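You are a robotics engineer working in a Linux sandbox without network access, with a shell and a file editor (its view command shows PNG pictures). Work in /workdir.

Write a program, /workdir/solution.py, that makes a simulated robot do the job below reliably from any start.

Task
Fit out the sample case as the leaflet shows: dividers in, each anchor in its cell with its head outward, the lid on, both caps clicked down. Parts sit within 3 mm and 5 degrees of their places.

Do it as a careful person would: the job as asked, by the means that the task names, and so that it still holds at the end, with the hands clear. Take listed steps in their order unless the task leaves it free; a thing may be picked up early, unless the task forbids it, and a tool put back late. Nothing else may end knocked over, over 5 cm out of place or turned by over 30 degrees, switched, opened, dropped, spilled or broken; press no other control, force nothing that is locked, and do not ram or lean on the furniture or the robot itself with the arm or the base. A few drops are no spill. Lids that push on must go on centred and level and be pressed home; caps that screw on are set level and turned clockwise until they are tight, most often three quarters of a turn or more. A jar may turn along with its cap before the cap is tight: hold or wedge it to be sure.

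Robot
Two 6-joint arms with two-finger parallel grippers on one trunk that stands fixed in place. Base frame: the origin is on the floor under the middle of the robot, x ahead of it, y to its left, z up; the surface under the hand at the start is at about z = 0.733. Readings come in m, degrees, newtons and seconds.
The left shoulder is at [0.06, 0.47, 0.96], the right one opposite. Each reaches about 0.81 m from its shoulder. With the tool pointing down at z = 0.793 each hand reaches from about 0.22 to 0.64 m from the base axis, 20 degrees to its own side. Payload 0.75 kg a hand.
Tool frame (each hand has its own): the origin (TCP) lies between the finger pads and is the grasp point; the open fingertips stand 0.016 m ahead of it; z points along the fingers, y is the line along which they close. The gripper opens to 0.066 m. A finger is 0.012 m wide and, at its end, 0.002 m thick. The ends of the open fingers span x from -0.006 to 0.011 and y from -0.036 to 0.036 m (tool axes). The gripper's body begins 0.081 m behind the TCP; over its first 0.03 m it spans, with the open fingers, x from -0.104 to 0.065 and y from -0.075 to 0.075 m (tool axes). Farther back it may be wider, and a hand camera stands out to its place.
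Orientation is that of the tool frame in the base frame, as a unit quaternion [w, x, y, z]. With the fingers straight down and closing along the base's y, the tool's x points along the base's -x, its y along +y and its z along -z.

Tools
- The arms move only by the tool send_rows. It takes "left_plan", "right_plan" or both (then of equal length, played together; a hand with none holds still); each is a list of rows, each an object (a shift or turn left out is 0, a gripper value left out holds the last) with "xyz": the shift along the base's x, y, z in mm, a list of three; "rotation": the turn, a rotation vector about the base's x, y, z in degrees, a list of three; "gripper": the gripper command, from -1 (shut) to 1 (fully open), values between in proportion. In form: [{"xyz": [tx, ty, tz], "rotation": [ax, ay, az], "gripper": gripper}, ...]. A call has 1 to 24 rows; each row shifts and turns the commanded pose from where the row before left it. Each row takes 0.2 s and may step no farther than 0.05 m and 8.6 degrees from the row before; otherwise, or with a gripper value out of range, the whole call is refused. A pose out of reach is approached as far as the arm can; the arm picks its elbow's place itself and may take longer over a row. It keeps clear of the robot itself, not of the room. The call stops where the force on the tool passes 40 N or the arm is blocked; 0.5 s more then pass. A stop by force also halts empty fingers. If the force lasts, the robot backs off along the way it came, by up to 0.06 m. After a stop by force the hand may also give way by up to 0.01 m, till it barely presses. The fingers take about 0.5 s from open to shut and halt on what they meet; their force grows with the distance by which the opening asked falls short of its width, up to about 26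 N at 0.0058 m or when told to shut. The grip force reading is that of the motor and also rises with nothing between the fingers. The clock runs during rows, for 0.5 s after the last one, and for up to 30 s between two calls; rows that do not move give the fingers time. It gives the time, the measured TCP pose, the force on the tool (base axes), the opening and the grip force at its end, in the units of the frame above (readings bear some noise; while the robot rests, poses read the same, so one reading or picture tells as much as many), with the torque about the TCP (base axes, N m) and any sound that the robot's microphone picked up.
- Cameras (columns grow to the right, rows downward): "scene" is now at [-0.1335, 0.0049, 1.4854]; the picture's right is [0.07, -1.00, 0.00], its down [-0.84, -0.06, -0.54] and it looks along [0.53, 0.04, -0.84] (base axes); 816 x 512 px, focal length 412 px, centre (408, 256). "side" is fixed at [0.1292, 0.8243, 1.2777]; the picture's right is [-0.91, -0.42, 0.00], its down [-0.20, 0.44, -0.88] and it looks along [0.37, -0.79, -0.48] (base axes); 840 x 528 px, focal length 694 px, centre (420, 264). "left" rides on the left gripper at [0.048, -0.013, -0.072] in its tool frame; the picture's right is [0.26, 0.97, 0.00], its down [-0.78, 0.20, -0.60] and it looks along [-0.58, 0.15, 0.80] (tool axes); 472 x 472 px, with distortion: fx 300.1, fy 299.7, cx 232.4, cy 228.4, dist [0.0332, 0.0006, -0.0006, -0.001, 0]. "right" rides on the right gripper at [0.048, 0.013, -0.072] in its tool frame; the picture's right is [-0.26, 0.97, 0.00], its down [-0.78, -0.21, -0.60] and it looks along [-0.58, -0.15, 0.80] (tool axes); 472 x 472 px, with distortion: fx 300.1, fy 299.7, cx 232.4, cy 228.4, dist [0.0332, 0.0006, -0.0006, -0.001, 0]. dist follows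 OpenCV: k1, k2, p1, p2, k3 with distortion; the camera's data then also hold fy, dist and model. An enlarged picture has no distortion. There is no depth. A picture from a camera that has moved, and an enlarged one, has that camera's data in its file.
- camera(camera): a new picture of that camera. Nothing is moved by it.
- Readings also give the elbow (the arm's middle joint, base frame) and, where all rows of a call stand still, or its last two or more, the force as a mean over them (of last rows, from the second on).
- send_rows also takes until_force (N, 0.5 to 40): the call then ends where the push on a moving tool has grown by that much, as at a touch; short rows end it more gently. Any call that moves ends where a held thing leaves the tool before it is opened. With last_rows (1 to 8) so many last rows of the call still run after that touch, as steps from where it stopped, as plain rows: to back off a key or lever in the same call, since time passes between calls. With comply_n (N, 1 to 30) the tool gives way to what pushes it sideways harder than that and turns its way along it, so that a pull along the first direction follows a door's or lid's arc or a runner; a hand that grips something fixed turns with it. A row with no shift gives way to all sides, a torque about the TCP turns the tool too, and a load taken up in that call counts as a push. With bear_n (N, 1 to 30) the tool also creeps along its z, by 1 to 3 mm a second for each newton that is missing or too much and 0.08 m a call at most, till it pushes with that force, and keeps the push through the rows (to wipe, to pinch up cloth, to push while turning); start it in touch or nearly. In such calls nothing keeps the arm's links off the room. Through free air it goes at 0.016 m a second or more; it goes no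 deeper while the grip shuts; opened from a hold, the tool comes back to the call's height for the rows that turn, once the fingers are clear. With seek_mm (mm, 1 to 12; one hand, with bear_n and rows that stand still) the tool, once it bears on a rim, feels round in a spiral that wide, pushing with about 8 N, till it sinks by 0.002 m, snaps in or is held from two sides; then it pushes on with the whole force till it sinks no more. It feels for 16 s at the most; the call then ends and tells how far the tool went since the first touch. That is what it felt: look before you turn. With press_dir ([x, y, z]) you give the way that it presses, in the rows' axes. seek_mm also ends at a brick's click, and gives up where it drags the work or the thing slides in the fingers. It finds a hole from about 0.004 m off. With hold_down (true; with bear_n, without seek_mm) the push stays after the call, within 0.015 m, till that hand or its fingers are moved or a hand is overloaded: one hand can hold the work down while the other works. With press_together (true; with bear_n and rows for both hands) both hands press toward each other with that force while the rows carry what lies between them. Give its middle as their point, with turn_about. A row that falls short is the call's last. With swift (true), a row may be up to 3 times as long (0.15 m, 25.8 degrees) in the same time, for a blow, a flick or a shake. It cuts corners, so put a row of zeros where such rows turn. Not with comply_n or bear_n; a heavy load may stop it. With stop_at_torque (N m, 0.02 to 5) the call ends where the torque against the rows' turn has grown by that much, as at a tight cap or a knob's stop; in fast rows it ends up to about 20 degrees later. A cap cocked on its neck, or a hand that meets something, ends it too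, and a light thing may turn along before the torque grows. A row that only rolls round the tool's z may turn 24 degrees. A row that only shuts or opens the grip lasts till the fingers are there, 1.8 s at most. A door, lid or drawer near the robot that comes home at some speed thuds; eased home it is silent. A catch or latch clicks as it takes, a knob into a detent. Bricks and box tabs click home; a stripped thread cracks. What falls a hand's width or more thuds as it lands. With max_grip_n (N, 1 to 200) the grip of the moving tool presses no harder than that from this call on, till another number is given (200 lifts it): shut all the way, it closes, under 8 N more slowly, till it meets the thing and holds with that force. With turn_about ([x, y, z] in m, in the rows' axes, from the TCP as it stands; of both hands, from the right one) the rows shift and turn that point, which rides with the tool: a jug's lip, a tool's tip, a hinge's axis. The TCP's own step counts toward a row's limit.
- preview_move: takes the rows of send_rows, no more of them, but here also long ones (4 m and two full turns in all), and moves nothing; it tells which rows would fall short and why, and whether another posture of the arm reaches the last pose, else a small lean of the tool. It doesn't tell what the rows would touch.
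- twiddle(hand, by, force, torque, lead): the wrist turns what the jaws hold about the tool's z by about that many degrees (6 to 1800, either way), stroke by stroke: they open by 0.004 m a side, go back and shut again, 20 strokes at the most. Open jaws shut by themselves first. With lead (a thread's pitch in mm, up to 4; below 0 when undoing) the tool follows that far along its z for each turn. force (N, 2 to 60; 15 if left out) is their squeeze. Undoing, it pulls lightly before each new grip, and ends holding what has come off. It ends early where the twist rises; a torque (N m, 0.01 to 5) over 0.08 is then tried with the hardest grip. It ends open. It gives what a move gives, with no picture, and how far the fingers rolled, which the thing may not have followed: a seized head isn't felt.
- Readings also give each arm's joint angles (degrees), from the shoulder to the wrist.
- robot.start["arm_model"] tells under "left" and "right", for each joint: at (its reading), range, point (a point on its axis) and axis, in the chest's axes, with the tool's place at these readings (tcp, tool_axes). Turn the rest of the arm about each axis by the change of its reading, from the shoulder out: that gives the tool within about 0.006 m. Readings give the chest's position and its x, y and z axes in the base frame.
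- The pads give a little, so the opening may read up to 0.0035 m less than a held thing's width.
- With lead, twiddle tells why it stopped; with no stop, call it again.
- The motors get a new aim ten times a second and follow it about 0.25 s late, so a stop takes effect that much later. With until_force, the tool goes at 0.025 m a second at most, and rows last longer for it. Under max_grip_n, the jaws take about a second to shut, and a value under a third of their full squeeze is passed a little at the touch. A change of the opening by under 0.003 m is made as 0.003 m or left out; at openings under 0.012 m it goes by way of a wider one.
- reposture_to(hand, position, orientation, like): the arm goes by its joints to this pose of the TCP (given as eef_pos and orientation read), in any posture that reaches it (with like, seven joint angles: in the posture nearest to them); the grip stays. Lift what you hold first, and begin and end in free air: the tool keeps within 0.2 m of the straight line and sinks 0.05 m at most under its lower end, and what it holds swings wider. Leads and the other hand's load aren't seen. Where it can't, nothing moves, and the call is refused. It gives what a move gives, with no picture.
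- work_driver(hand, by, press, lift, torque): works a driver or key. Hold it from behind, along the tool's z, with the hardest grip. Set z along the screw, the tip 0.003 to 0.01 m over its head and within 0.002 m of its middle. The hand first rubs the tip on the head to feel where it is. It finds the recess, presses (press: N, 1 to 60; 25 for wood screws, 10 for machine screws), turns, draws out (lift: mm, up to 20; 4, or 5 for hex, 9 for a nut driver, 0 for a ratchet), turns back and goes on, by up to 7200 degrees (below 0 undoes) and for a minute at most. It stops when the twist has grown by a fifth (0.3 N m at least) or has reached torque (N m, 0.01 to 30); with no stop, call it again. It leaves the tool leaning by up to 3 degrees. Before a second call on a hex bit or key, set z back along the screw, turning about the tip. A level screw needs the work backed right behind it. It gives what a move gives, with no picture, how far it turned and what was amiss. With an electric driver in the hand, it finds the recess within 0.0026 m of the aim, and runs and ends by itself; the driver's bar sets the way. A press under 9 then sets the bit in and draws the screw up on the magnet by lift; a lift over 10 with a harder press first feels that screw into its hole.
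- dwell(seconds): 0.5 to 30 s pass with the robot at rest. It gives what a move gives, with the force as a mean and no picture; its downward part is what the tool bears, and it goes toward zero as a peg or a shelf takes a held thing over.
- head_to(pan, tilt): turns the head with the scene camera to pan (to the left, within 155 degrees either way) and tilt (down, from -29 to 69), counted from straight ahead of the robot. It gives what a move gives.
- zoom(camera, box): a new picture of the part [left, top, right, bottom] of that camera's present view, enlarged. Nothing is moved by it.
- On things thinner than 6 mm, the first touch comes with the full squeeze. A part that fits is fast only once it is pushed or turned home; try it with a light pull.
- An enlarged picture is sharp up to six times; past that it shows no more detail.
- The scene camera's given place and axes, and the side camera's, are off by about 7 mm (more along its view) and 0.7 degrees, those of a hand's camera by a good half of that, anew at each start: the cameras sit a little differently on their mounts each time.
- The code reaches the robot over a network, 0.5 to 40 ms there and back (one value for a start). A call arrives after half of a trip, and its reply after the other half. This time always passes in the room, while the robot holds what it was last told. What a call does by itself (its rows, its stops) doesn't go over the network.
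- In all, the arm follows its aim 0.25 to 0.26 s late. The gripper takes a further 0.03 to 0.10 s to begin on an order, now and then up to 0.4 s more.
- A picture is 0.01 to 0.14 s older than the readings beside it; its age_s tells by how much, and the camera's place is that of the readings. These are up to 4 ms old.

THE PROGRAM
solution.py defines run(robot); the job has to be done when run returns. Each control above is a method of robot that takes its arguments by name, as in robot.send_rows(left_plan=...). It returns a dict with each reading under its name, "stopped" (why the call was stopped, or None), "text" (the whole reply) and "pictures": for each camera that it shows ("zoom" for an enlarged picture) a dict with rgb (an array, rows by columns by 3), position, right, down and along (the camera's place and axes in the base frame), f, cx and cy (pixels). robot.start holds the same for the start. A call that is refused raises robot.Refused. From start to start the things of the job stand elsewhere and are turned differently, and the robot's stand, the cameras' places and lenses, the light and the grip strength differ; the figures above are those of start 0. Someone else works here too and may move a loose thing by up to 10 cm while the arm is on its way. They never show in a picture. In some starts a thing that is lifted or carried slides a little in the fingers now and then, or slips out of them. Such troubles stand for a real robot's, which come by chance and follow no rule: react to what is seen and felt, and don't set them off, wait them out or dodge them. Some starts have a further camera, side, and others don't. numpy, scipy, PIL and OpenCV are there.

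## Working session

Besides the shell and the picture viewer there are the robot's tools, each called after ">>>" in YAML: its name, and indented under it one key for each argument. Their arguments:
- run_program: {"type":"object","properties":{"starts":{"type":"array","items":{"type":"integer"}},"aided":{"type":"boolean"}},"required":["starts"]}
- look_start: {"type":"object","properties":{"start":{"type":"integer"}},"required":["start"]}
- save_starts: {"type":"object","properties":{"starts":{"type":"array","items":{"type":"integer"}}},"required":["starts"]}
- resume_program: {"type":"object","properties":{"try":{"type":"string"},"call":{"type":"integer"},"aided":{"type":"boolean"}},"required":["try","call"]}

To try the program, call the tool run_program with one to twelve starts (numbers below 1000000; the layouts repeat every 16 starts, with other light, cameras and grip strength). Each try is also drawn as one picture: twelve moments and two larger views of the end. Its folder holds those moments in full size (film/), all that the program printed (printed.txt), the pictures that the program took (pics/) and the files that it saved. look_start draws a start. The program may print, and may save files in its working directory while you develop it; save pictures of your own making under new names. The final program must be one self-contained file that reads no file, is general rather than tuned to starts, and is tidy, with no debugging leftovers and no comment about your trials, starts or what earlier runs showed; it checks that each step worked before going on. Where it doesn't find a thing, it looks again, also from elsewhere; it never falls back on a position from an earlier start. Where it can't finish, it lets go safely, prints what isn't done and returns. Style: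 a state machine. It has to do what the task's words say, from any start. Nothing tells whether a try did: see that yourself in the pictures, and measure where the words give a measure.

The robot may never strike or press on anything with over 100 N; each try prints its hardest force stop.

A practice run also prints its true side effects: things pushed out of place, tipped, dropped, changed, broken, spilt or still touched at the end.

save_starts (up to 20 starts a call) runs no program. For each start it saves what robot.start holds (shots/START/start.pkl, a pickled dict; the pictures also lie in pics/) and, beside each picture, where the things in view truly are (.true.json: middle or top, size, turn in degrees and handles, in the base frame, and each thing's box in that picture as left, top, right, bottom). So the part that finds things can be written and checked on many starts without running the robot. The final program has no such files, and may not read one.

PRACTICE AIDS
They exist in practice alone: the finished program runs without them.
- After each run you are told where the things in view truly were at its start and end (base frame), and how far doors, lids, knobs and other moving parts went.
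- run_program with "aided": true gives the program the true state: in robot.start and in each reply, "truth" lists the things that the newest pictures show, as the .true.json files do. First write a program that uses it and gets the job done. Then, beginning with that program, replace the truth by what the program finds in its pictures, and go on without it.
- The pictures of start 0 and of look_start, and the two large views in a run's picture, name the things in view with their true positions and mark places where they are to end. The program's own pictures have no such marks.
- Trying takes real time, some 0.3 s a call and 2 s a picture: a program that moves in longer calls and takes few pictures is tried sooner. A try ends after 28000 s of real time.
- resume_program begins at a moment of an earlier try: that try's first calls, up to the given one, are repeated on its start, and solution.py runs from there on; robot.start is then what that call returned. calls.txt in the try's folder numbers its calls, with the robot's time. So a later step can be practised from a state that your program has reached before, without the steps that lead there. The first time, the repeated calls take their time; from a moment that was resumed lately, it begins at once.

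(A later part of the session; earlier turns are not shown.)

```bash
cd /workdir && ls && wc -l src/*
```

```text
build.sh
core.py
data.py
dev.py
ed.py
ev.sh
explib.py
fin.py
kin.py
looks.py
mkres.py
mock.py
mont.py
moves.py
pics
pics.py
plot.py
py
replay.py
runs
seated.py
shots
solution.py
src
stack.py
start0
stills.py
tmp
viz.py
   145 src/10_head.py
   216 src/20_models.py
   313 src/30_vision.py
    99 src/40_overview.py
   130 src/50_chain.py
   279 src/60_arm.py
   263 src/70_parts.py
   295 src/80_bench.py
   245 src/85_plans.py
   231 src/88_work.py
   235 src/90_job.py
  2451 total
```

```bash
cd /workdir && cat src/90_job.py
```

```text
# ------------------------------------------------------------------------------------------------ job

TRIES = 8  # for each step with each part
TOLERANCE = 3.0  # how far a part may end from its place
CENTRED = 2.0  # how far an anchor may lie from the middle of its cell without being rolled back

# Poses for the left hand, mirrored for the right one: x, y, z, the camera's side and the lean in degrees.
CALIBRATION_VIEWS = [(480, 380, 150, 90, 20), (380, 200, 140, 180, 10), (400, 120, 140, -120, 10)]
SEARCH_VIEWS = [(330, 400, 150, 0, 0), (330, 240, 150, 0, 0), (330, 70, 150, 0, 0), (480, 150, 170, 100, 20),
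                (520, 380, 190, 180, 15), (450, 330, 190, -90, 10)]


def hand_poses(arm, views):
    return [shift(x, arm.sign * y, z) @ downward(arm.sign * yaw * DEG, lean * DEG) for x, y, z, yaw, lean in views]


class Stuck(Exception):
    """A step has been tried too often."""


class Job:
    """The state machine. Each state is a method that does its step and gives the next state, or None at the end."""

    def __init__(self, robot):
        self.link = Link(robot)
        self.arms = [Arm(self.link, side) for side in ("left", "right")]
        self.bench = Bench(self.link, self.arms)
        self.planner = Planner(self.bench)
        self.worker = Worker(self.bench, self.planner)
        self.part, self.tries, self.clicked = self.bench.case, collections.Counter(), set()

    def run(self):
        state = self.get_ready
        while state:
            try:
                state = state()
            except Setback as setback:
                print(f"Setback: {setback}.")
                state = self.recover
            except Stuck as stuck:
                print(f"Giving up: {stuck}.")
                state = self.give_up

    def attempt(self, step, limit=TRIES):
        self.tries[step, self.part] += 1
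        if self.tries[step, self.part] > limit:
            raise Stuck(f"could not {step} the {self.part.name}")

    @contextlib.contextmanager
    def listening(self):
        """Notes whether the cap at hand clicks home meanwhile, and stays there."""
        clicks = self.link.clicks
        try:
            yield
        finally:
            if isinstance(self.part, Cap) and self.link.clicks > clicks:
                self.clicked.add(self.part)

    def undone(self):
        return [part for part in self.bench.kit
                if not (part in self.clicked if isinstance(part, Cap) else part.seated())]

    def to_do(self):
        """What can still be done, in order. Once a cap has clicked, the lid stays on; a cap that balks comes last."""
        return sorted((part for part in self.undone() if isinstance(part, Cap) or not self.clicked),
                      key=lambda part: self.tries["click down", part] // 2)

    def strays(self, limit):
        """The anchors that lie farther than that from their places. With each try, less is asked of one."""
        def worth_a_try(anchor):
            (along, across), tries = anchor.off_centre(), self.tries["centre", anchor]
            return (tries < 5 and max(-along, abs(across)) > 1.5
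                    and np.hypot(along, across) > max(limit, CENTRED + tries / 4))

        return [anchor for anchor in self.bench.anchors if anchor.seated() and worth_a_try(anchor)]

    def get_ready(self):
        for arm in self.arms:
            arm.go(arm.park_pose(), gap=FULL_GAP)
        return self.survey

    def survey(self):
        for arm in self.arms:
            self.worker.park(arm)
        self.bench.survey()
        if not all(arm.calibrated for arm in self.arms):
            return self.calibrate
        unseen = [part for part in (self.bench.case, *self.bench.kit) if not part.known() and not isinstance(part, Cap)]
        if unseen and not (self.bench.case.found and self.tries["find", unseen[0]]):
            self.part = unseen[0]
            return self.search
        return self.place_case

    def calibrate(self):
        """Shows each hand's camera the table from a few poses, which tells how the arm truly moves."""
        for arm in (arm for arm in self.arms if not arm.calibrated):
            views = []
            for pose in hand_poses(arm, CALIBRATION_VIEWS[::-1]):
                self.worker.travel(arm, pose, 30)
                views.append(arm.view())
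            arm.find_camera(views)
            for pose in hand_poses(arm, CALIBRATION_VIEWS + SEARCH_VIEWS[3:]):
                self.worker.travel(arm, pose)
                with contextlib.suppress(Setback):
                    self.bench.look(arm)
                arm.calibrated = len(arm.calibration.sightings) >= len(CALIBRATION_VIEWS)
                if arm.calibrated:
                    break
            else:
                raise Setback(f"the {arm.side} camera does not see what it should")
        return self.survey

    def search(self):
        """Looks for a part with the hands' cameras, into the corners that the head's camera can't see."""
        self.attempt("find", 4)
        if self.part.parent is self.bench.case and self.bench.case.found:
            self.worker.inspect()
        for arm in self.planner.free_arms():
            for pose in hand_poses(arm, SEARCH_VIEWS):
                if not self.part.known():
                    self.worker.travel(arm, pose, FULL_GAP)
                    self.bench.search(arm)
        return self.place_case if self.part.known() else self.survey

    def place_case(self):
        """Slides the case to where both arms reach all of it, after clearing its way."""
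        if self.tries["slide", self.bench.case] >= TRIES or all(anchor.seated() for anchor in self.bench.anchors):
            return self.choose
        way, in_the_way = self.planner.case_way()
        if len(way) == 1:
            return self.choose
        self.part = in_the_way[0] if in_the_way else self.bench.case
        if in_the_way:
            self.attempt("set aside")
            self.worker.set_aside(self.planner.aside_plan(self.part, way))
            return self.place_case if len(in_the_way) > 1 else self.survey
        self.attempt("slide")
        self.worker.slide_case(self.planner.case_plan(way))
        return self.survey

    def choose(self):
        """Picks the next step of the leaflet."""
        if not self.to_do():
            return self.finish
        self.part, lid = self.to_do()[0], self.bench.lid
        covers = [part for part in (*self.bench.caps, lid) if part.in_case() and part is not self.part]
        if covers and not isinstance(self.part, Cap) and self.bench.case.found:
            self.part = covers[0]
            return self.take_off
        if not self.part.known():
            return self.search
        if isinstance(self.part, Anchor) and not self.bench.label_seen:
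            raise Setback("the case's label is not in sight")
        if self.part is lid and not lid.in_case() and len(self.planner.free_arms()) == 2:
            return self.check_anchors
        return self.click if self.part.seated() else self.fit_part

    def take_off(self):
        self.attempt("take off", 4)
        self.worker.set_aside(self.planner.aside_plan(self.part, [self.bench.case.pose]))
        return self.choose

    def fit_part(self):
        """Puts a part into its seat, or else to a spot from which that can be done."""
        plan = self.planner.seat_plan(self.part)
        if plan and (plan.arm.plan or plan).final:
            self.attempt("seat")
            with self.listening():
                self.worker.seat(plan)
        else:
            self.attempt("set aside")
            self.worker.set_aside(self.planner.aside_plan(self.part, [self.bench.case.pose]))
        return self.check_lid if self.part is self.bench.lid and self.part.seated() else self.choose

    def check_anchors(self):
        """Looks at everything that the lid will cover."""
        self.worker.inspect()
        if self.undone()[0] is not self.bench.lid:
            return self.survey
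        return self.centre_anchors if self.strays(CENTRED) else self.fit_part

    def centre_anchors(self):
        for anchor in self.strays(CENTRED):
            self.part, (along, across) = anchor, anchor.off_centre()
            self.attempt("centre")
            if -along > abs(across):
                self.worker.push_outward(self.planner.touch_plan(anchor, anchor.touches(anchor.washer - 6, 8)))
            else:
                self.worker.roll_to_centre(self.planner.touch_plan(anchor, anchor.touches(anchor.waist, 3.5)))
        return self.choose

    def check_lid(self):
        """Takes the lid off again if putting it on has set an anchor rolling."""
        self.worker.inspect()
        worth_it = self.strays(TOLERANCE) and self.part.known() and self.tries["take off", self.part] < 2
        return self.take_off if worth_it else self.choose

    def click(self):
        self.attempt("click down", 4)
        with self.listening():
            self.worker.click_down(self.planner.touch_plan(self.part, self.part.touches()))
        if self.part not in self.clicked:
            self.worker.inspect()
        return self.choose

    def finish(self):
        self.worker.inspect()
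        for arm in self.arms:
            self.worker.park(arm)
        return self.report

    def recover(self):
        self.attempt("get past the setbacks with", 2 * TRIES)
        for arm in self.arms:
            self.worker.withdraw(arm)
        return self.survey

    def give_up(self):
        for arm in self.arms:
            with contextlib.suppress(Setback):
                self.worker.withdraw(arm)
                if arm.held:
                    self.worker.put_down(arm)
                self.worker.park(arm)
        return self.report

    def report(self):
        faults = [part.name for part in self.undone()]
        faults += [f"{anchor.name} (off its place)" for anchor in self.bench.anchors
                   if anchor.seated() and norm(anchor.off_centre()) > TOLERANCE]
        print(f"Not done: {', '.join(faults)}." if faults else "The case is fitted out and closed.")


def run(robot):
    Job(robot).run()
```

```bash
cd /workdir && cat src/85_plans.py src/88_work.py
```

```text
# ---------------------------------------------------------------------------------------------- plans

Plan = collections.namedtuple("Plan", "arm part grasp target final")
Plan.__doc__ = "Which arm takes which part how, and its target: a seat in the case if final, else a pose on the table."

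MAX_STRAIN = 1.13
SWING = 25 * DEG  # how far a part may turn between the fingers on its way


class Planner:
    """Chooses grasps, places and ways that the arms can manage without touching anything else."""

    def __init__(self, bench):
        self.bench, self.arms = bench, bench.arms
        self.palm = palm_shape().wireframe(14)
        self.fingers = {k: finger_shape(k, BLACK).wireframe(4) for k in (-1, 1)}

    def free_arms(self):
        return [arm for arm in self.arms if not arm.held]

    def hand_points(self, gap):
        return np.vstack([self.palm] + [points + [0, k * gap / 2, 0] for k, points in self.fingers.items()])

    def clearance(self, points, ignore=(), limit=20.0):
        """How near the points come to the things on the table and to the robot's platform."""
        return min(body.shape.distance(apply(inverse(body.world()), points), limit)
                   for body in self.bench.scenery() + [self.bench.platform] if body not in ignore)

    def effort(self, arm, pose, gap, ignore):
        """What speaks against holding the hand so: strain and lack of room."""
        strain = arm.chain.strain(pose)
        if strain > MAX_STRAIN:
            return np.inf
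        points = apply(pose, self.hand_points(gap))
        room = min(self.clearance(points, ignore), points[:len(self.palm), 2].min())
        return strain ** 2 + max(0, 1 - room / 8) ** 2 * 3 if room > 0 else np.inf

    def picks(self, part, grasps, count=100, ignore=()):
        """The cheapest ways to get at a part, each as its cost, the arm and the grasp."""
        for arm in self.arms:
            if arm.held is part:
                return [(0, arm, arm.plan.grasp._replace(pose=inverse(part.stance()) @ arm.hand.pose))]
        picks = []
        for grasp, arm in itertools.product(sorted(grasps, key=lambda grasp: grasp.cost), self.free_arms()):
            if len(picks) == count and grasp.cost > picks[-1][0]:
                break
            cost = grasp.cost + self.effort(arm, part.hand_at(grasp), grasp.gap, [part, *ignore])
            if cost < np.inf:
                picks = sorted(picks + [(cost, arm, grasp)], key=first)[:count]
        return picks

    def plans(self, part, targets, final):
        """Yields the ways to take a part to targets, given as (handicap, pose), the easiest first.

        The poses are seats in the case if final, else they are counted from the table.
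        """
        picks = self.picks(part, part.grasps(final), 100 if final else 16)
        options = sorted(((cost + handicap, arm, grasp, target) for cost, arm, grasp in picks
                          for handicap, target in targets), key=first)
        ready = []
        for cost, arm, grasp, target in options:
            while ready and ready[0][0] <= cost:
                yield ready.pop(0)[1]
            take = part.hand_at(grasp)
            put = part.hand_for(raised(self.bench.case.world() @ target, 24) if final else target, take, final)
            cost += self.effort(arm, put, grasp.width if final else grasp.gap, [part])
            cost += 0.03 * norm(difference(put, take)[3:])
            if cost < np.inf:
                ready = sorted(ready + [(cost, Plan(arm, part, grasp, target, final))], key=first)
        yield from (plan for _, plan in ready)

    def seats_for(self, part, case_pose):
        """The free seats for a part. Of two loose caps, each gets the pin on its side."""
        seats = self.bench.free_seats(part)
        if isinstance(part, Cap) and all(cap.found for cap in self.bench.caps):
            side = part.middle()[1] - np.mean([cap.middle()[1] for cap in self.bench.caps])
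            return [max(seats, key=lambda seat: side * (case_pose @ seat)[1, 3])]
        return seats

    def seat_plan(self, part, seats=None):
        seats = seats or self.seats_for(part, self.bench.case.pose)
        targets = [(0, seat @ symmetry) for seat in seats for symmetry in part.symmetries]
        return next(self.plans(part, targets, True), None)

    def touch_plan(self, part, touches):
        """The best of the ways to put the fingertips on a part that is in its seat."""
        for _, arm, grasp in self.picks(part, touches):
            return Plan(arm, part, grasp, next(filter(part.sits_in, part.seats)), True)
        raise Setback(f"no hand reaches the {part.name}")

    def viewpoint(self):
        """An arm that is to look into the case, and the pose of its hand for that."""
        case = self.bench.case
        for _, arm, grasp in self.picks(case, case.viewpoints(), 1):
            return arm, case.hand_at(grasp)
        raise Setback("no hand can look into the case")

    def free_places(self, part, keep_clear):
        """Poses on the table, with handicaps, in which a part is easy to take and off the patches to keep clear."""
        taken = np.float32(~self.bench.table)
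        taken[:cells_of([225, 0])[0]] = 1
        for other in self.bench.found():
            if other is not part:
                paint(taken, other.corners(12 if other.shape.high[2] > 25 else 0), 1)
        for points in keep_clear:
            paint(taken, points, 1)
        room = cv2.distanceTransform(np.uint8(taken == 0), cv2.DIST_L2, 5) * GRID_STEP
        spots = np.array(list(itertools.product(range(260, 720, 10), range(-600, 601, 10))), float)
        stretch = np.min([np.linalg.norm(spots - arm.chain.shoulder[:2], axis=1) for arm in self.arms], axis=0)
        way = np.linalg.norm(spots - part.middle()[:2], axis=1)
        places, (length, width) = [], part.shape.high[:2] - [0, 10]
        footprint = box(np.linspace(-length, length, 7), np.linspace(-width, width, 7), [0])
        for yaw in np.arange(-180, 180, 30) * DEG:
            heading = turn(z=yaw_of(part.world()) + yaw)
            covered = spots[:, None] + apply(heading, footprint)[:, :2]
            free = np.minimum(room[cells_of(covered)].min(axis=1) + 10, room[cells_of(spots)])
            cost = way / 500 + np.maximum(0, 50 - free) / 15 + np.maximum(0, stretch - 490) / 60
            cost[(free < 30) | (way < 25) | (stretch > 700) | (stretch < 240)] = np.inf
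            while cost.min() < np.inf:
                places.append((cost.min(), shift(*spots[cost.argmin()]) @ heading @ part.lies[0]))
                cost[np.linalg.norm(spots - spots[cost.argmin()], axis=1) < 55] = np.inf
        return places

    def aside_plan(self, part, case_poses, keep_clear=()):
        """A way to set a part down so that it can go on to one of its seats once the case is in its last pose.

        Failing that, it is a way to bring the part nearer, or to remove a neighbour that keeps the hands from it.
        """
        case, lid = self.bench.case, self.bench.lid
        if not self.picks(part, part.grasps(False), 1):
            neighbour, hand = self.hindrance(part, len(keep_clear))
            return self.aside_plan(neighbour, case_poses, [*keep_clear, hand])
        swept = [apply(pose, patch(PIN_X + 20, CASE_Y + 20)) for pose in case_poses]
        places = self.free_places(part, [*keep_clear, *swept])
        if isinstance(part, Cap) and lid.seated() and not part.seated():
            places += [(1, lid.world() @ shift(x, y, LID_PANE) @ turn(z=yaw * DEG))
                       for x in (-40, 40) for y in (-50, 50) for yaw in range(0, 360, 30)]
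        seats, fallback, dead_ends = self.seats_for(part, case_poses[-1]), None, []
        for plan in self.plans(part, places, False):
            if all(norm(difference(plan.target, other) / spread(150, 150, 30, 40, 40, 40)) > 1 for other in dead_ends):
                with part.imagined_at(plan.target), case.imagined_at(case_poses[-1]):
                    if self.seat_plan(part, seats):
                        return plan
                fallback = fallback or plan
                dead_ends += [plan.target @ symmetry for symmetry in part.symmetries]
        if not fallback:
            raise Setback(f"there is no place for the {part.name}")
        return fallback

    def hindrance(self, part, depth):
        """The small part that lies most in the way of taking a part, and the points of the hand that would take it."""
        others = [other for other in self.bench.scenery()
                  if isinstance(other, (Anchor, Cap)) and other.parent is None and other is not part]
        picks = self.picks(part, part.grasps(False), 1, others)
        if not picks or depth > 2:
            raise Setback(f"no hand reaches the {part.name}")
        _, _, grasp = picks[0]
        hand = apply(part.world() @ grasp.pose, self.hand_points(grasp.gap))
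        return min(others, key=lambda other: other.shape.distance(apply(inverse(other.world()), hand), 20)), hand

    def route(self, arm, goal):
        """Waypoints toward a goal: up, and across at the lowest height that is clear even if the load swings."""
        points, start = self.hand_points(arm.gap), arm.hand.pose
        for swing in (0, -SWING, SWING) if arm.held else ():
            points = np.vstack([points, apply(arm.grip.pose @ turn(y=swing) @ arm.held.pose, arm.held.bounds)])
        routes = []
        for height in (65, 90, 120, 160, 210):
            up, over = (arm.within_reach(raised(pose, max(0, height - apply(pose, points)[:, 2].min())))
                        for pose in (start, goal))
            across = [*arm.level_stops(up, over), over] if arm.held else [over]
            poses = [arm.chain.forward(joints)[0] for joints in arm.path(across, 40, up)]
            routes.append((self.clearance(np.vstack([apply(pose, points) for pose in poses])), [up, *across]))
            if routes[-1][0] > 14:
                break
        return max(routes, key=first)[1]

    # Moving the case

    def case_stretch(self, pose):
        """How far the arms must stretch, leaning the hands a little, to fill the case at a pose."""
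        def stretch(part_middles, points, give):
            arm = min(self.arms, key=lambda arm: norm(arm.chain.shoulder - np.mean(part_middles, axis=0)))
            offsets = np.abs(apply(inverse(pose), arm.chain.shoulder) - points)[:, :2]
            return np.linalg.norm(np.maximum(offsets - give, 0), axis=1).max()

        bench = self.bench
        return max(stretch([anchor.middle() for anchor in bench.anchors[:1]], patch(55.5, 72), (55, 0)),
                   stretch([bench.rack.middle()], patch(0, 54), (55, 0)),
                   stretch([bench.rack.middle()], patch(0, 0), (0, 35)))

    def case_way(self):
        """The poses through which to slide the case into reach, and the small parts that lie in that way."""
        bench, start = self.bench, self.bench.case.world()
        others = [part for part in bench.found() if bench.case not in part.lineage()]
        outlines = [apply(part.world(), part.bounds[part.bounds[:, 2] == part.shape.low[2]]) for part in others]
        points, firsts = np.vstack(outlines), np.cumsum([0] + [len(outline) for outline in outlines[:-1]])
        small = np.array([isinstance(part, (Anchor, Cap)) for part in others])

        def gaps(pose):
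            return np.minimum.reduceat(Case.distances(apply(inverse(pose), points)), firsts)

        def cost_of(goal, margin=0):
            cells, feet = apply(goal, patch(55.5, 72)), apply(goal, patch(CASE_X - 30 - margin, CASE_Y - 35 - margin))
            if cells[:, 0].min() < 274 - margin or not bench.table[cells_of(feet)].all():
                return np.inf
            return max(self.case_stretch(goal), 545) + norm(difference(goal, start) / spread(40, 40, 40, 10, 10, 10))

        goals = [shift(x, y) @ turn(z=yaw_of(start) + yaw * DEG)
                 for x in range(345, 430, 8) for y in range(-80, 101, 10) for yaw in range(-90, 91, 10)]
        inertia = 8 if len(bench.group(bench.case)) == 1 else 20
        best, margins = (cost_of(start, 12) - inertia, [start], []), np.minimum(gaps(start) - 2, 12)
        for cost, goal in sorted(((cost_of(goal), goal) for goal in goals), key=first):
            if cost >= best[0]:
                break
            for lag, swerve in ((1, 0), (2, 0), (0.6, 0), (1, -40), (1, 40)):
                way = [shift(y=swerve * np.sin(t * np.pi))
                       @ moved(start, difference(goal, start) * np.repeat([t, t ** lag], 3)) for t in np.arange(11) / 10]
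                blocking = (np.min([gaps(pose) for pose in way], axis=0) < margins) | (gaps(goal) < 20)
                total = cost + 4 * blocking.sum() + abs(lag - 1) + abs(swerve) / 10
                if total < best[0] and not np.any(blocking & ~small):
                    best = total, way, list(itertools.compress(others, blocking))
        return best[1:]

    def case_plan(self, way):
        """The hold on a wall of the case with which an arm gets farthest along a way, and that part of the way."""
        case, options = self.bench.case, []
        for arm, grasp in itertools.product(self.free_arms(), case.grasps(False)):
            count = next((i for i, pose in enumerate(way) if arm.chain.stretch(pose @ grasp.pose) > 595), len(way))
            if count > 2:
                pull = unit((inverse(way[0]) @ way[count - 1] @ grasp.pose - grasp.pose)[:3, 3])
                lever = np.cross(grasp.pose[:3, 3], pull)
                options.append((grasp.cost + abs(lever[2]) / 80 + (len(way) - count) / 2, arm, grasp, count))
        best_cost, best = np.inf, None
        for cost, arm, grasp, count in sorted(options, key=first):
            for i in (0, count - 1, count // 2):
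                if cost < best_cost:
                    with case.imagined_at(way[i]):
                        cost += self.effort(arm, way[i] @ grasp.pose, grasp.gap, [case]) / 2
            if cost < best_cost:
                best_cost, best = cost, Plan(arm, case, grasp, way[:count], False)
        if not best:
            raise Setback("no hand reaches the case")
        return best


# ------------------------------------------------------------------------------------------- handling

FINGERTIPS = np.array([[5.4, -10, FINGERTIP], [5.4, 10, FINGERTIP]])
DROP_HEIGHT = 11.0  # the least height of an anchor over its seat at which upright fingers have room to open
ROLLING_RATIO = 1.7  # the way of a fingertip on an anchor's sleeve for each mm that the anchor rolls


class Worker:
    """Carries out plans, and looks before and after each step."""

    def __init__(self, bench, planner):
        self.bench, self.planner, self.arms = bench, planner, bench.arms

    def park(self, arm):
        if norm(difference(arm.park_pose(), arm.hand.pose)[:3]) > 70:
            arm.go(*self.planner.route(arm, arm.park_pose()), gap=None if arm.held else FULL_GAP, pace=32)

    def travel(self, arm, goal, gap=None, land=True):
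        """Takes a hand through free air to a pose, or only to above it, with the other arm out of the way."""
        for other in self.arms:
            if other is not arm:
                self.park(other)
        goal = arm.within_reach(goal)
        up, *across = self.planner.route(arm, goal)
        arm.go(up)
        arm.go(*across, *[goal] * land, gap=gap)

    def inspect(self):
        arm, pose = self.planner.viewpoint()
        self.travel(arm, pose, FULL_GAP)
        self.bench.inspect(closely=True)

    def line_up(self, arm, part, goal, points, tolerance):
        """Looks and moves by turns until points of the hand's frame are where goal() wants them."""
        for attempt in range(7):
            self.bench.look(arm, part)
            if arm.is_at(goal(), points(), np.array(tolerance) * (1 + attempt / 8)):
                return
            if arm.chain.strain(goal()) > 1.5:
                raise Setback(f"the {arm.side} arm can't take the pose for the {part.name}")
            arm.settle(goal(), points(), np.array(tolerance) * 0.8)
        raise Setback(f"the {arm.side} hand does not come to rest at the {part.name}")

    def close_in(self, plan, height, tolerance):
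        """Lines an empty hand up at a height over its grasp."""
        self.line_up(plan.arm, plan.part, lambda: raised(plan.part.hand_at(plan.grasp), height),
                     lambda: FINGERTIPS, tolerance)

    def approach(self, plan):
        self.travel(plan.arm, raised(plan.part.hand_at(plan.grasp), 32), plan.grasp.gap)
        self.close_in(plan, 24, (2.5, 12))

    def grip(self, plan):
        arm, part = plan.arm, plan.part
        self.approach(plan)
        arm.settle(part.hand_at(plan.grasp), FINGERTIPS, (1.0, 0.8))
        self.close_in(plan, 0, (1.3, 1.0))
        if not part.suits(plan):
            raise Setback(f"the {part.name} has rolled on")
        arm.set_gap(0)
        if not arm.feels(plan.grasp.width):
            raise Setback(f"the {arm.side} hand has not got hold of the {part.name}")

    def carry(self, plan, height):
        """Takes a part, unless the hand has it already, and brings it to a height over its target."""
        if not plan.arm.held:
            self.grip(plan)
            plan.arm.hold(plan)
            plan.arm.rise(25)
        plan.arm.plan = plan
        self.travel(plan.arm, self.aim(plan, height), land=False)
        if not plan.arm.feels(plan.grasp.width):
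            raise Setback(f"the {plan.part.name} has slipped out of the {plan.arm.side} hand")
        self.bench.look(plan.arm, plan.part)
        plan.arm.go(plan.arm.within_reach(self.aim(plan, height)), pace=16)

    def aim(self, plan, height):
        """The pose of the hand in which the part that it holds is at a height over its target."""
        target = self.bench.case.world() @ plan.target if plan.final else plan.target
        return raised(plan.part.hand_for(target, plan.arm.hand.pose, plan.final), height)

    def hover(self, plan, height, tolerance):
        arm, part = plan.arm, plan.part
        self.line_up(arm, part, lambda: self.aim(plan, height),
                     lambda: apply(inverse(arm.hand.pose) @ part.world(), part.ends()), tolerance)

    def miss(self, plan):
        """How far the ends of a held part are from their places in its seat."""
        ends = plan.part.ends()
        return apply(plan.part.world(), ends) - apply(self.bench.case.world() @ plan.target, ends)

    def sink(self, plan, *heights):
        """Lowers the held part gently, and looks how far its higher end is then over its seat."""
        plan.arm.go(*[self.aim(plan, height) for height in heights], pace=2.5, free=False)
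        self.bench.look(plan.arm, plan.part)
        return self.miss(plan)[:, 2].max()

    def thread(self, plan):
        """Lowers the held part into its grooves or onto its pins. Where it catches, it is lifted and tried again."""
        arm, entry = plan.arm, plan.part.entry
        for _ in range(8):
            self.hover(plan, entry + 4, (1.3, 2.5))
            if self.sink(plan, entry + 2, entry - 5) < entry - 0.9 and self.sink(plan, entry - 11) < entry - 4:
                if self.sink(plan, -1) > 1.5:
                    arm.press(5)
                    self.bench.look(arm, plan.part)
                if self.miss(plan)[:, 2].max() < 6:
                    return
            arm.go(raised(arm.hand.pose, 7), pace=4, free=False)
        raise Setback(f"the {plan.part.name} does not go in")

    def let_go(self, plan, gap):
        """Opens the hand, takes the part to lie at its target, and rises."""
        arm, part = plan.arm, plan.part
        arm.set_gap(gap)
        arm.plan, part.pose, part.parent = None, plan.target, self.bench.case if plan.final else None
        arm.rise(30)

    def set_aside(self, plan):
        self.carry(plan, 16)
        self.hover(plan, 12, (6, 10))
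        plan.arm.go(self.aim(plan, -1), pace=5, free=False)
        self.let_go(plan, plan.grasp.gap)
        self.bench.look(plan.arm, plan.part)

    def seat(self, plan):
        arm, part = plan.arm, plan.part
        self.carry(plan, part.entry + 12)
        if isinstance(part, Anchor):
            self.hover(plan, part.entry + 6, (2, 12))
            self.hover(plan, DROP_HEIGHT * (1 + abs(plan.grasp.pose[2, 0])), (0.9, 1.2))
        else:
            self.thread(plan)
        self.let_go(plan, arm.gap + part.slack)
        self.bench.look(arm, part)

    @contextlib.contextmanager
    def touching(self, plan, offset):
        """Poises the fingertips over an anchor, shifted by offset(), and afterwards lifts them so that it stays."""
        arm, anchor = plan.arm, plan.part

        def poised():
            joints = arm.chain.solve(shift(*offset()) @ anchor.hand_at(plan.grasp))
            return arm.chain.forward(arm.dipped(joints, -6))[0]

        self.approach(plan)
        self.line_up(arm, anchor, poised, lambda: FINGERTIPS, (1.2, 1.2))
        yield
        arm.ease_off()
        arm.rise(20)
        self.bench.look(arm, anchor)

    def roll_to_centre(self, plan):
        """Rolls an anchor to the middle of its cell with the fingertips."""
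        def way():
            return -self.bench.case.world()[:3, 1] * plan.part.off_centre()[1]

        with self.touching(plan, lambda: -way() * (ROLLING_RATIO - 1) / 2):
            for depth in (9.5, 2.5, 2.5):
                plan.arm.stroke(depth, way() * ROLLING_RATIO + unit(way()))
                self.bench.look(plan.arm, plan.part)
                if norm(way()) < 1.6:
                    break

    def push_outward(self, plan):
        """Pushes an anchor along its cell by the washer, bit by bit."""
        outward = unit(plan.part.world()[:3, 0] * [1, 1, 0])
        with self.touching(plan, lambda: -outward * 4):
            for depth in (8, 1, 1, 1, 1, 1, 1):
                plan.arm.stroke(depth, outward * 3.5)
                self.bench.look(plan.arm, plan.part)
                if plan.part.off_centre()[0] > -1:
                    break
            plan.arm.stroke(1, -outward * 3)

    def click_down(self, plan):
        """Presses on a cap with the shut fingertips, harder each time, until it clicks."""
        arm, cap, clicks = plan.arm, plan.part, plan.arm.link.clicks
        self.approach(plan)
        self.close_in(plan, 6, (1.2, 2))
        arm.go(raised(cap.hand_at(plan.grasp), -2), pace=2.5, free=False)
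        for force in (12, 16, 20, 24, 29):
            if arm.link.clicks == clicks:
                arm.press(force)
        arm.rise(30)
        self.bench.look(arm, cap)

    def slide_case(self, plan):
        arm, case = plan.arm, plan.part
        self.grip(plan)
        hold, lag = inverse(case.world()) @ arm.hand.pose, np.zeros(6)
        for pose in plan.target[1:] + plan.target[-1:]:
            aim, before = moved(pose, lag), arm.hand.pose
            arm.go(aim @ hold, pace=6, free=False)
            case.pose = flat(arm.hand.pose @ inverse(before) @ case.pose)
            self.bench.follow(case, self.bench.close_up(case.corners(35)))
            lag = difference(aim, case.pose)
            if np.abs(lag / spread(25, 25, 1, 1, 1, 8)).max() > 1:
                break
        arm.go(arm.hand.pose, free=False)
        arm.set_gap(plan.grasp.gap)
        arm.rise(45)
        self.bench.look(arm, case)

    def withdraw(self, arm):
        """Frees a hand after a setback and lifts it. It keeps what it holds, unless that is in its seat already."""
        plan = arm.plan
        if plan and not arm.feels(plan.grasp.width):
            plan.part.place(plan.part.world())
            plan.part.found, arm.plan = False, None
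        elif plan and plan.final and np.all(np.abs(self.miss(plan)) < [4, 4, 6]):
            self.let_go(plan, arm.gap + plan.part.slack)
        if not arm.held and arm.pinches():
            arm.set_gap(arm.gap + 5)
        if arm.hand.pose[2, 3] < 90:
            arm.rise(35)
            arm.drive.gain = FIRST_GAIN

    def put_down(self, arm):
        """Lays what a hand still holds on a free spot of the table, or else on what is right under it."""
        part = arm.held
        plan = next(self.planner.plans(part, self.planner.free_places(part, []), False), None)
        if plan:
            with contextlib.suppress(Setback):
                self.travel(arm, self.aim(plan, 16))
        with contextlib.suppress(Setback):
            for height in np.linspace(part.corners()[:, 2].min(), 0, 8):
                arm.settle(raised(arm.hand.pose, height - part.corners()[:, 2].min()), FINGERTIPS, (4, 2))
        self.let_go(arm.plan._replace(target=part.world(), final=False), arm.gap + 10)
```

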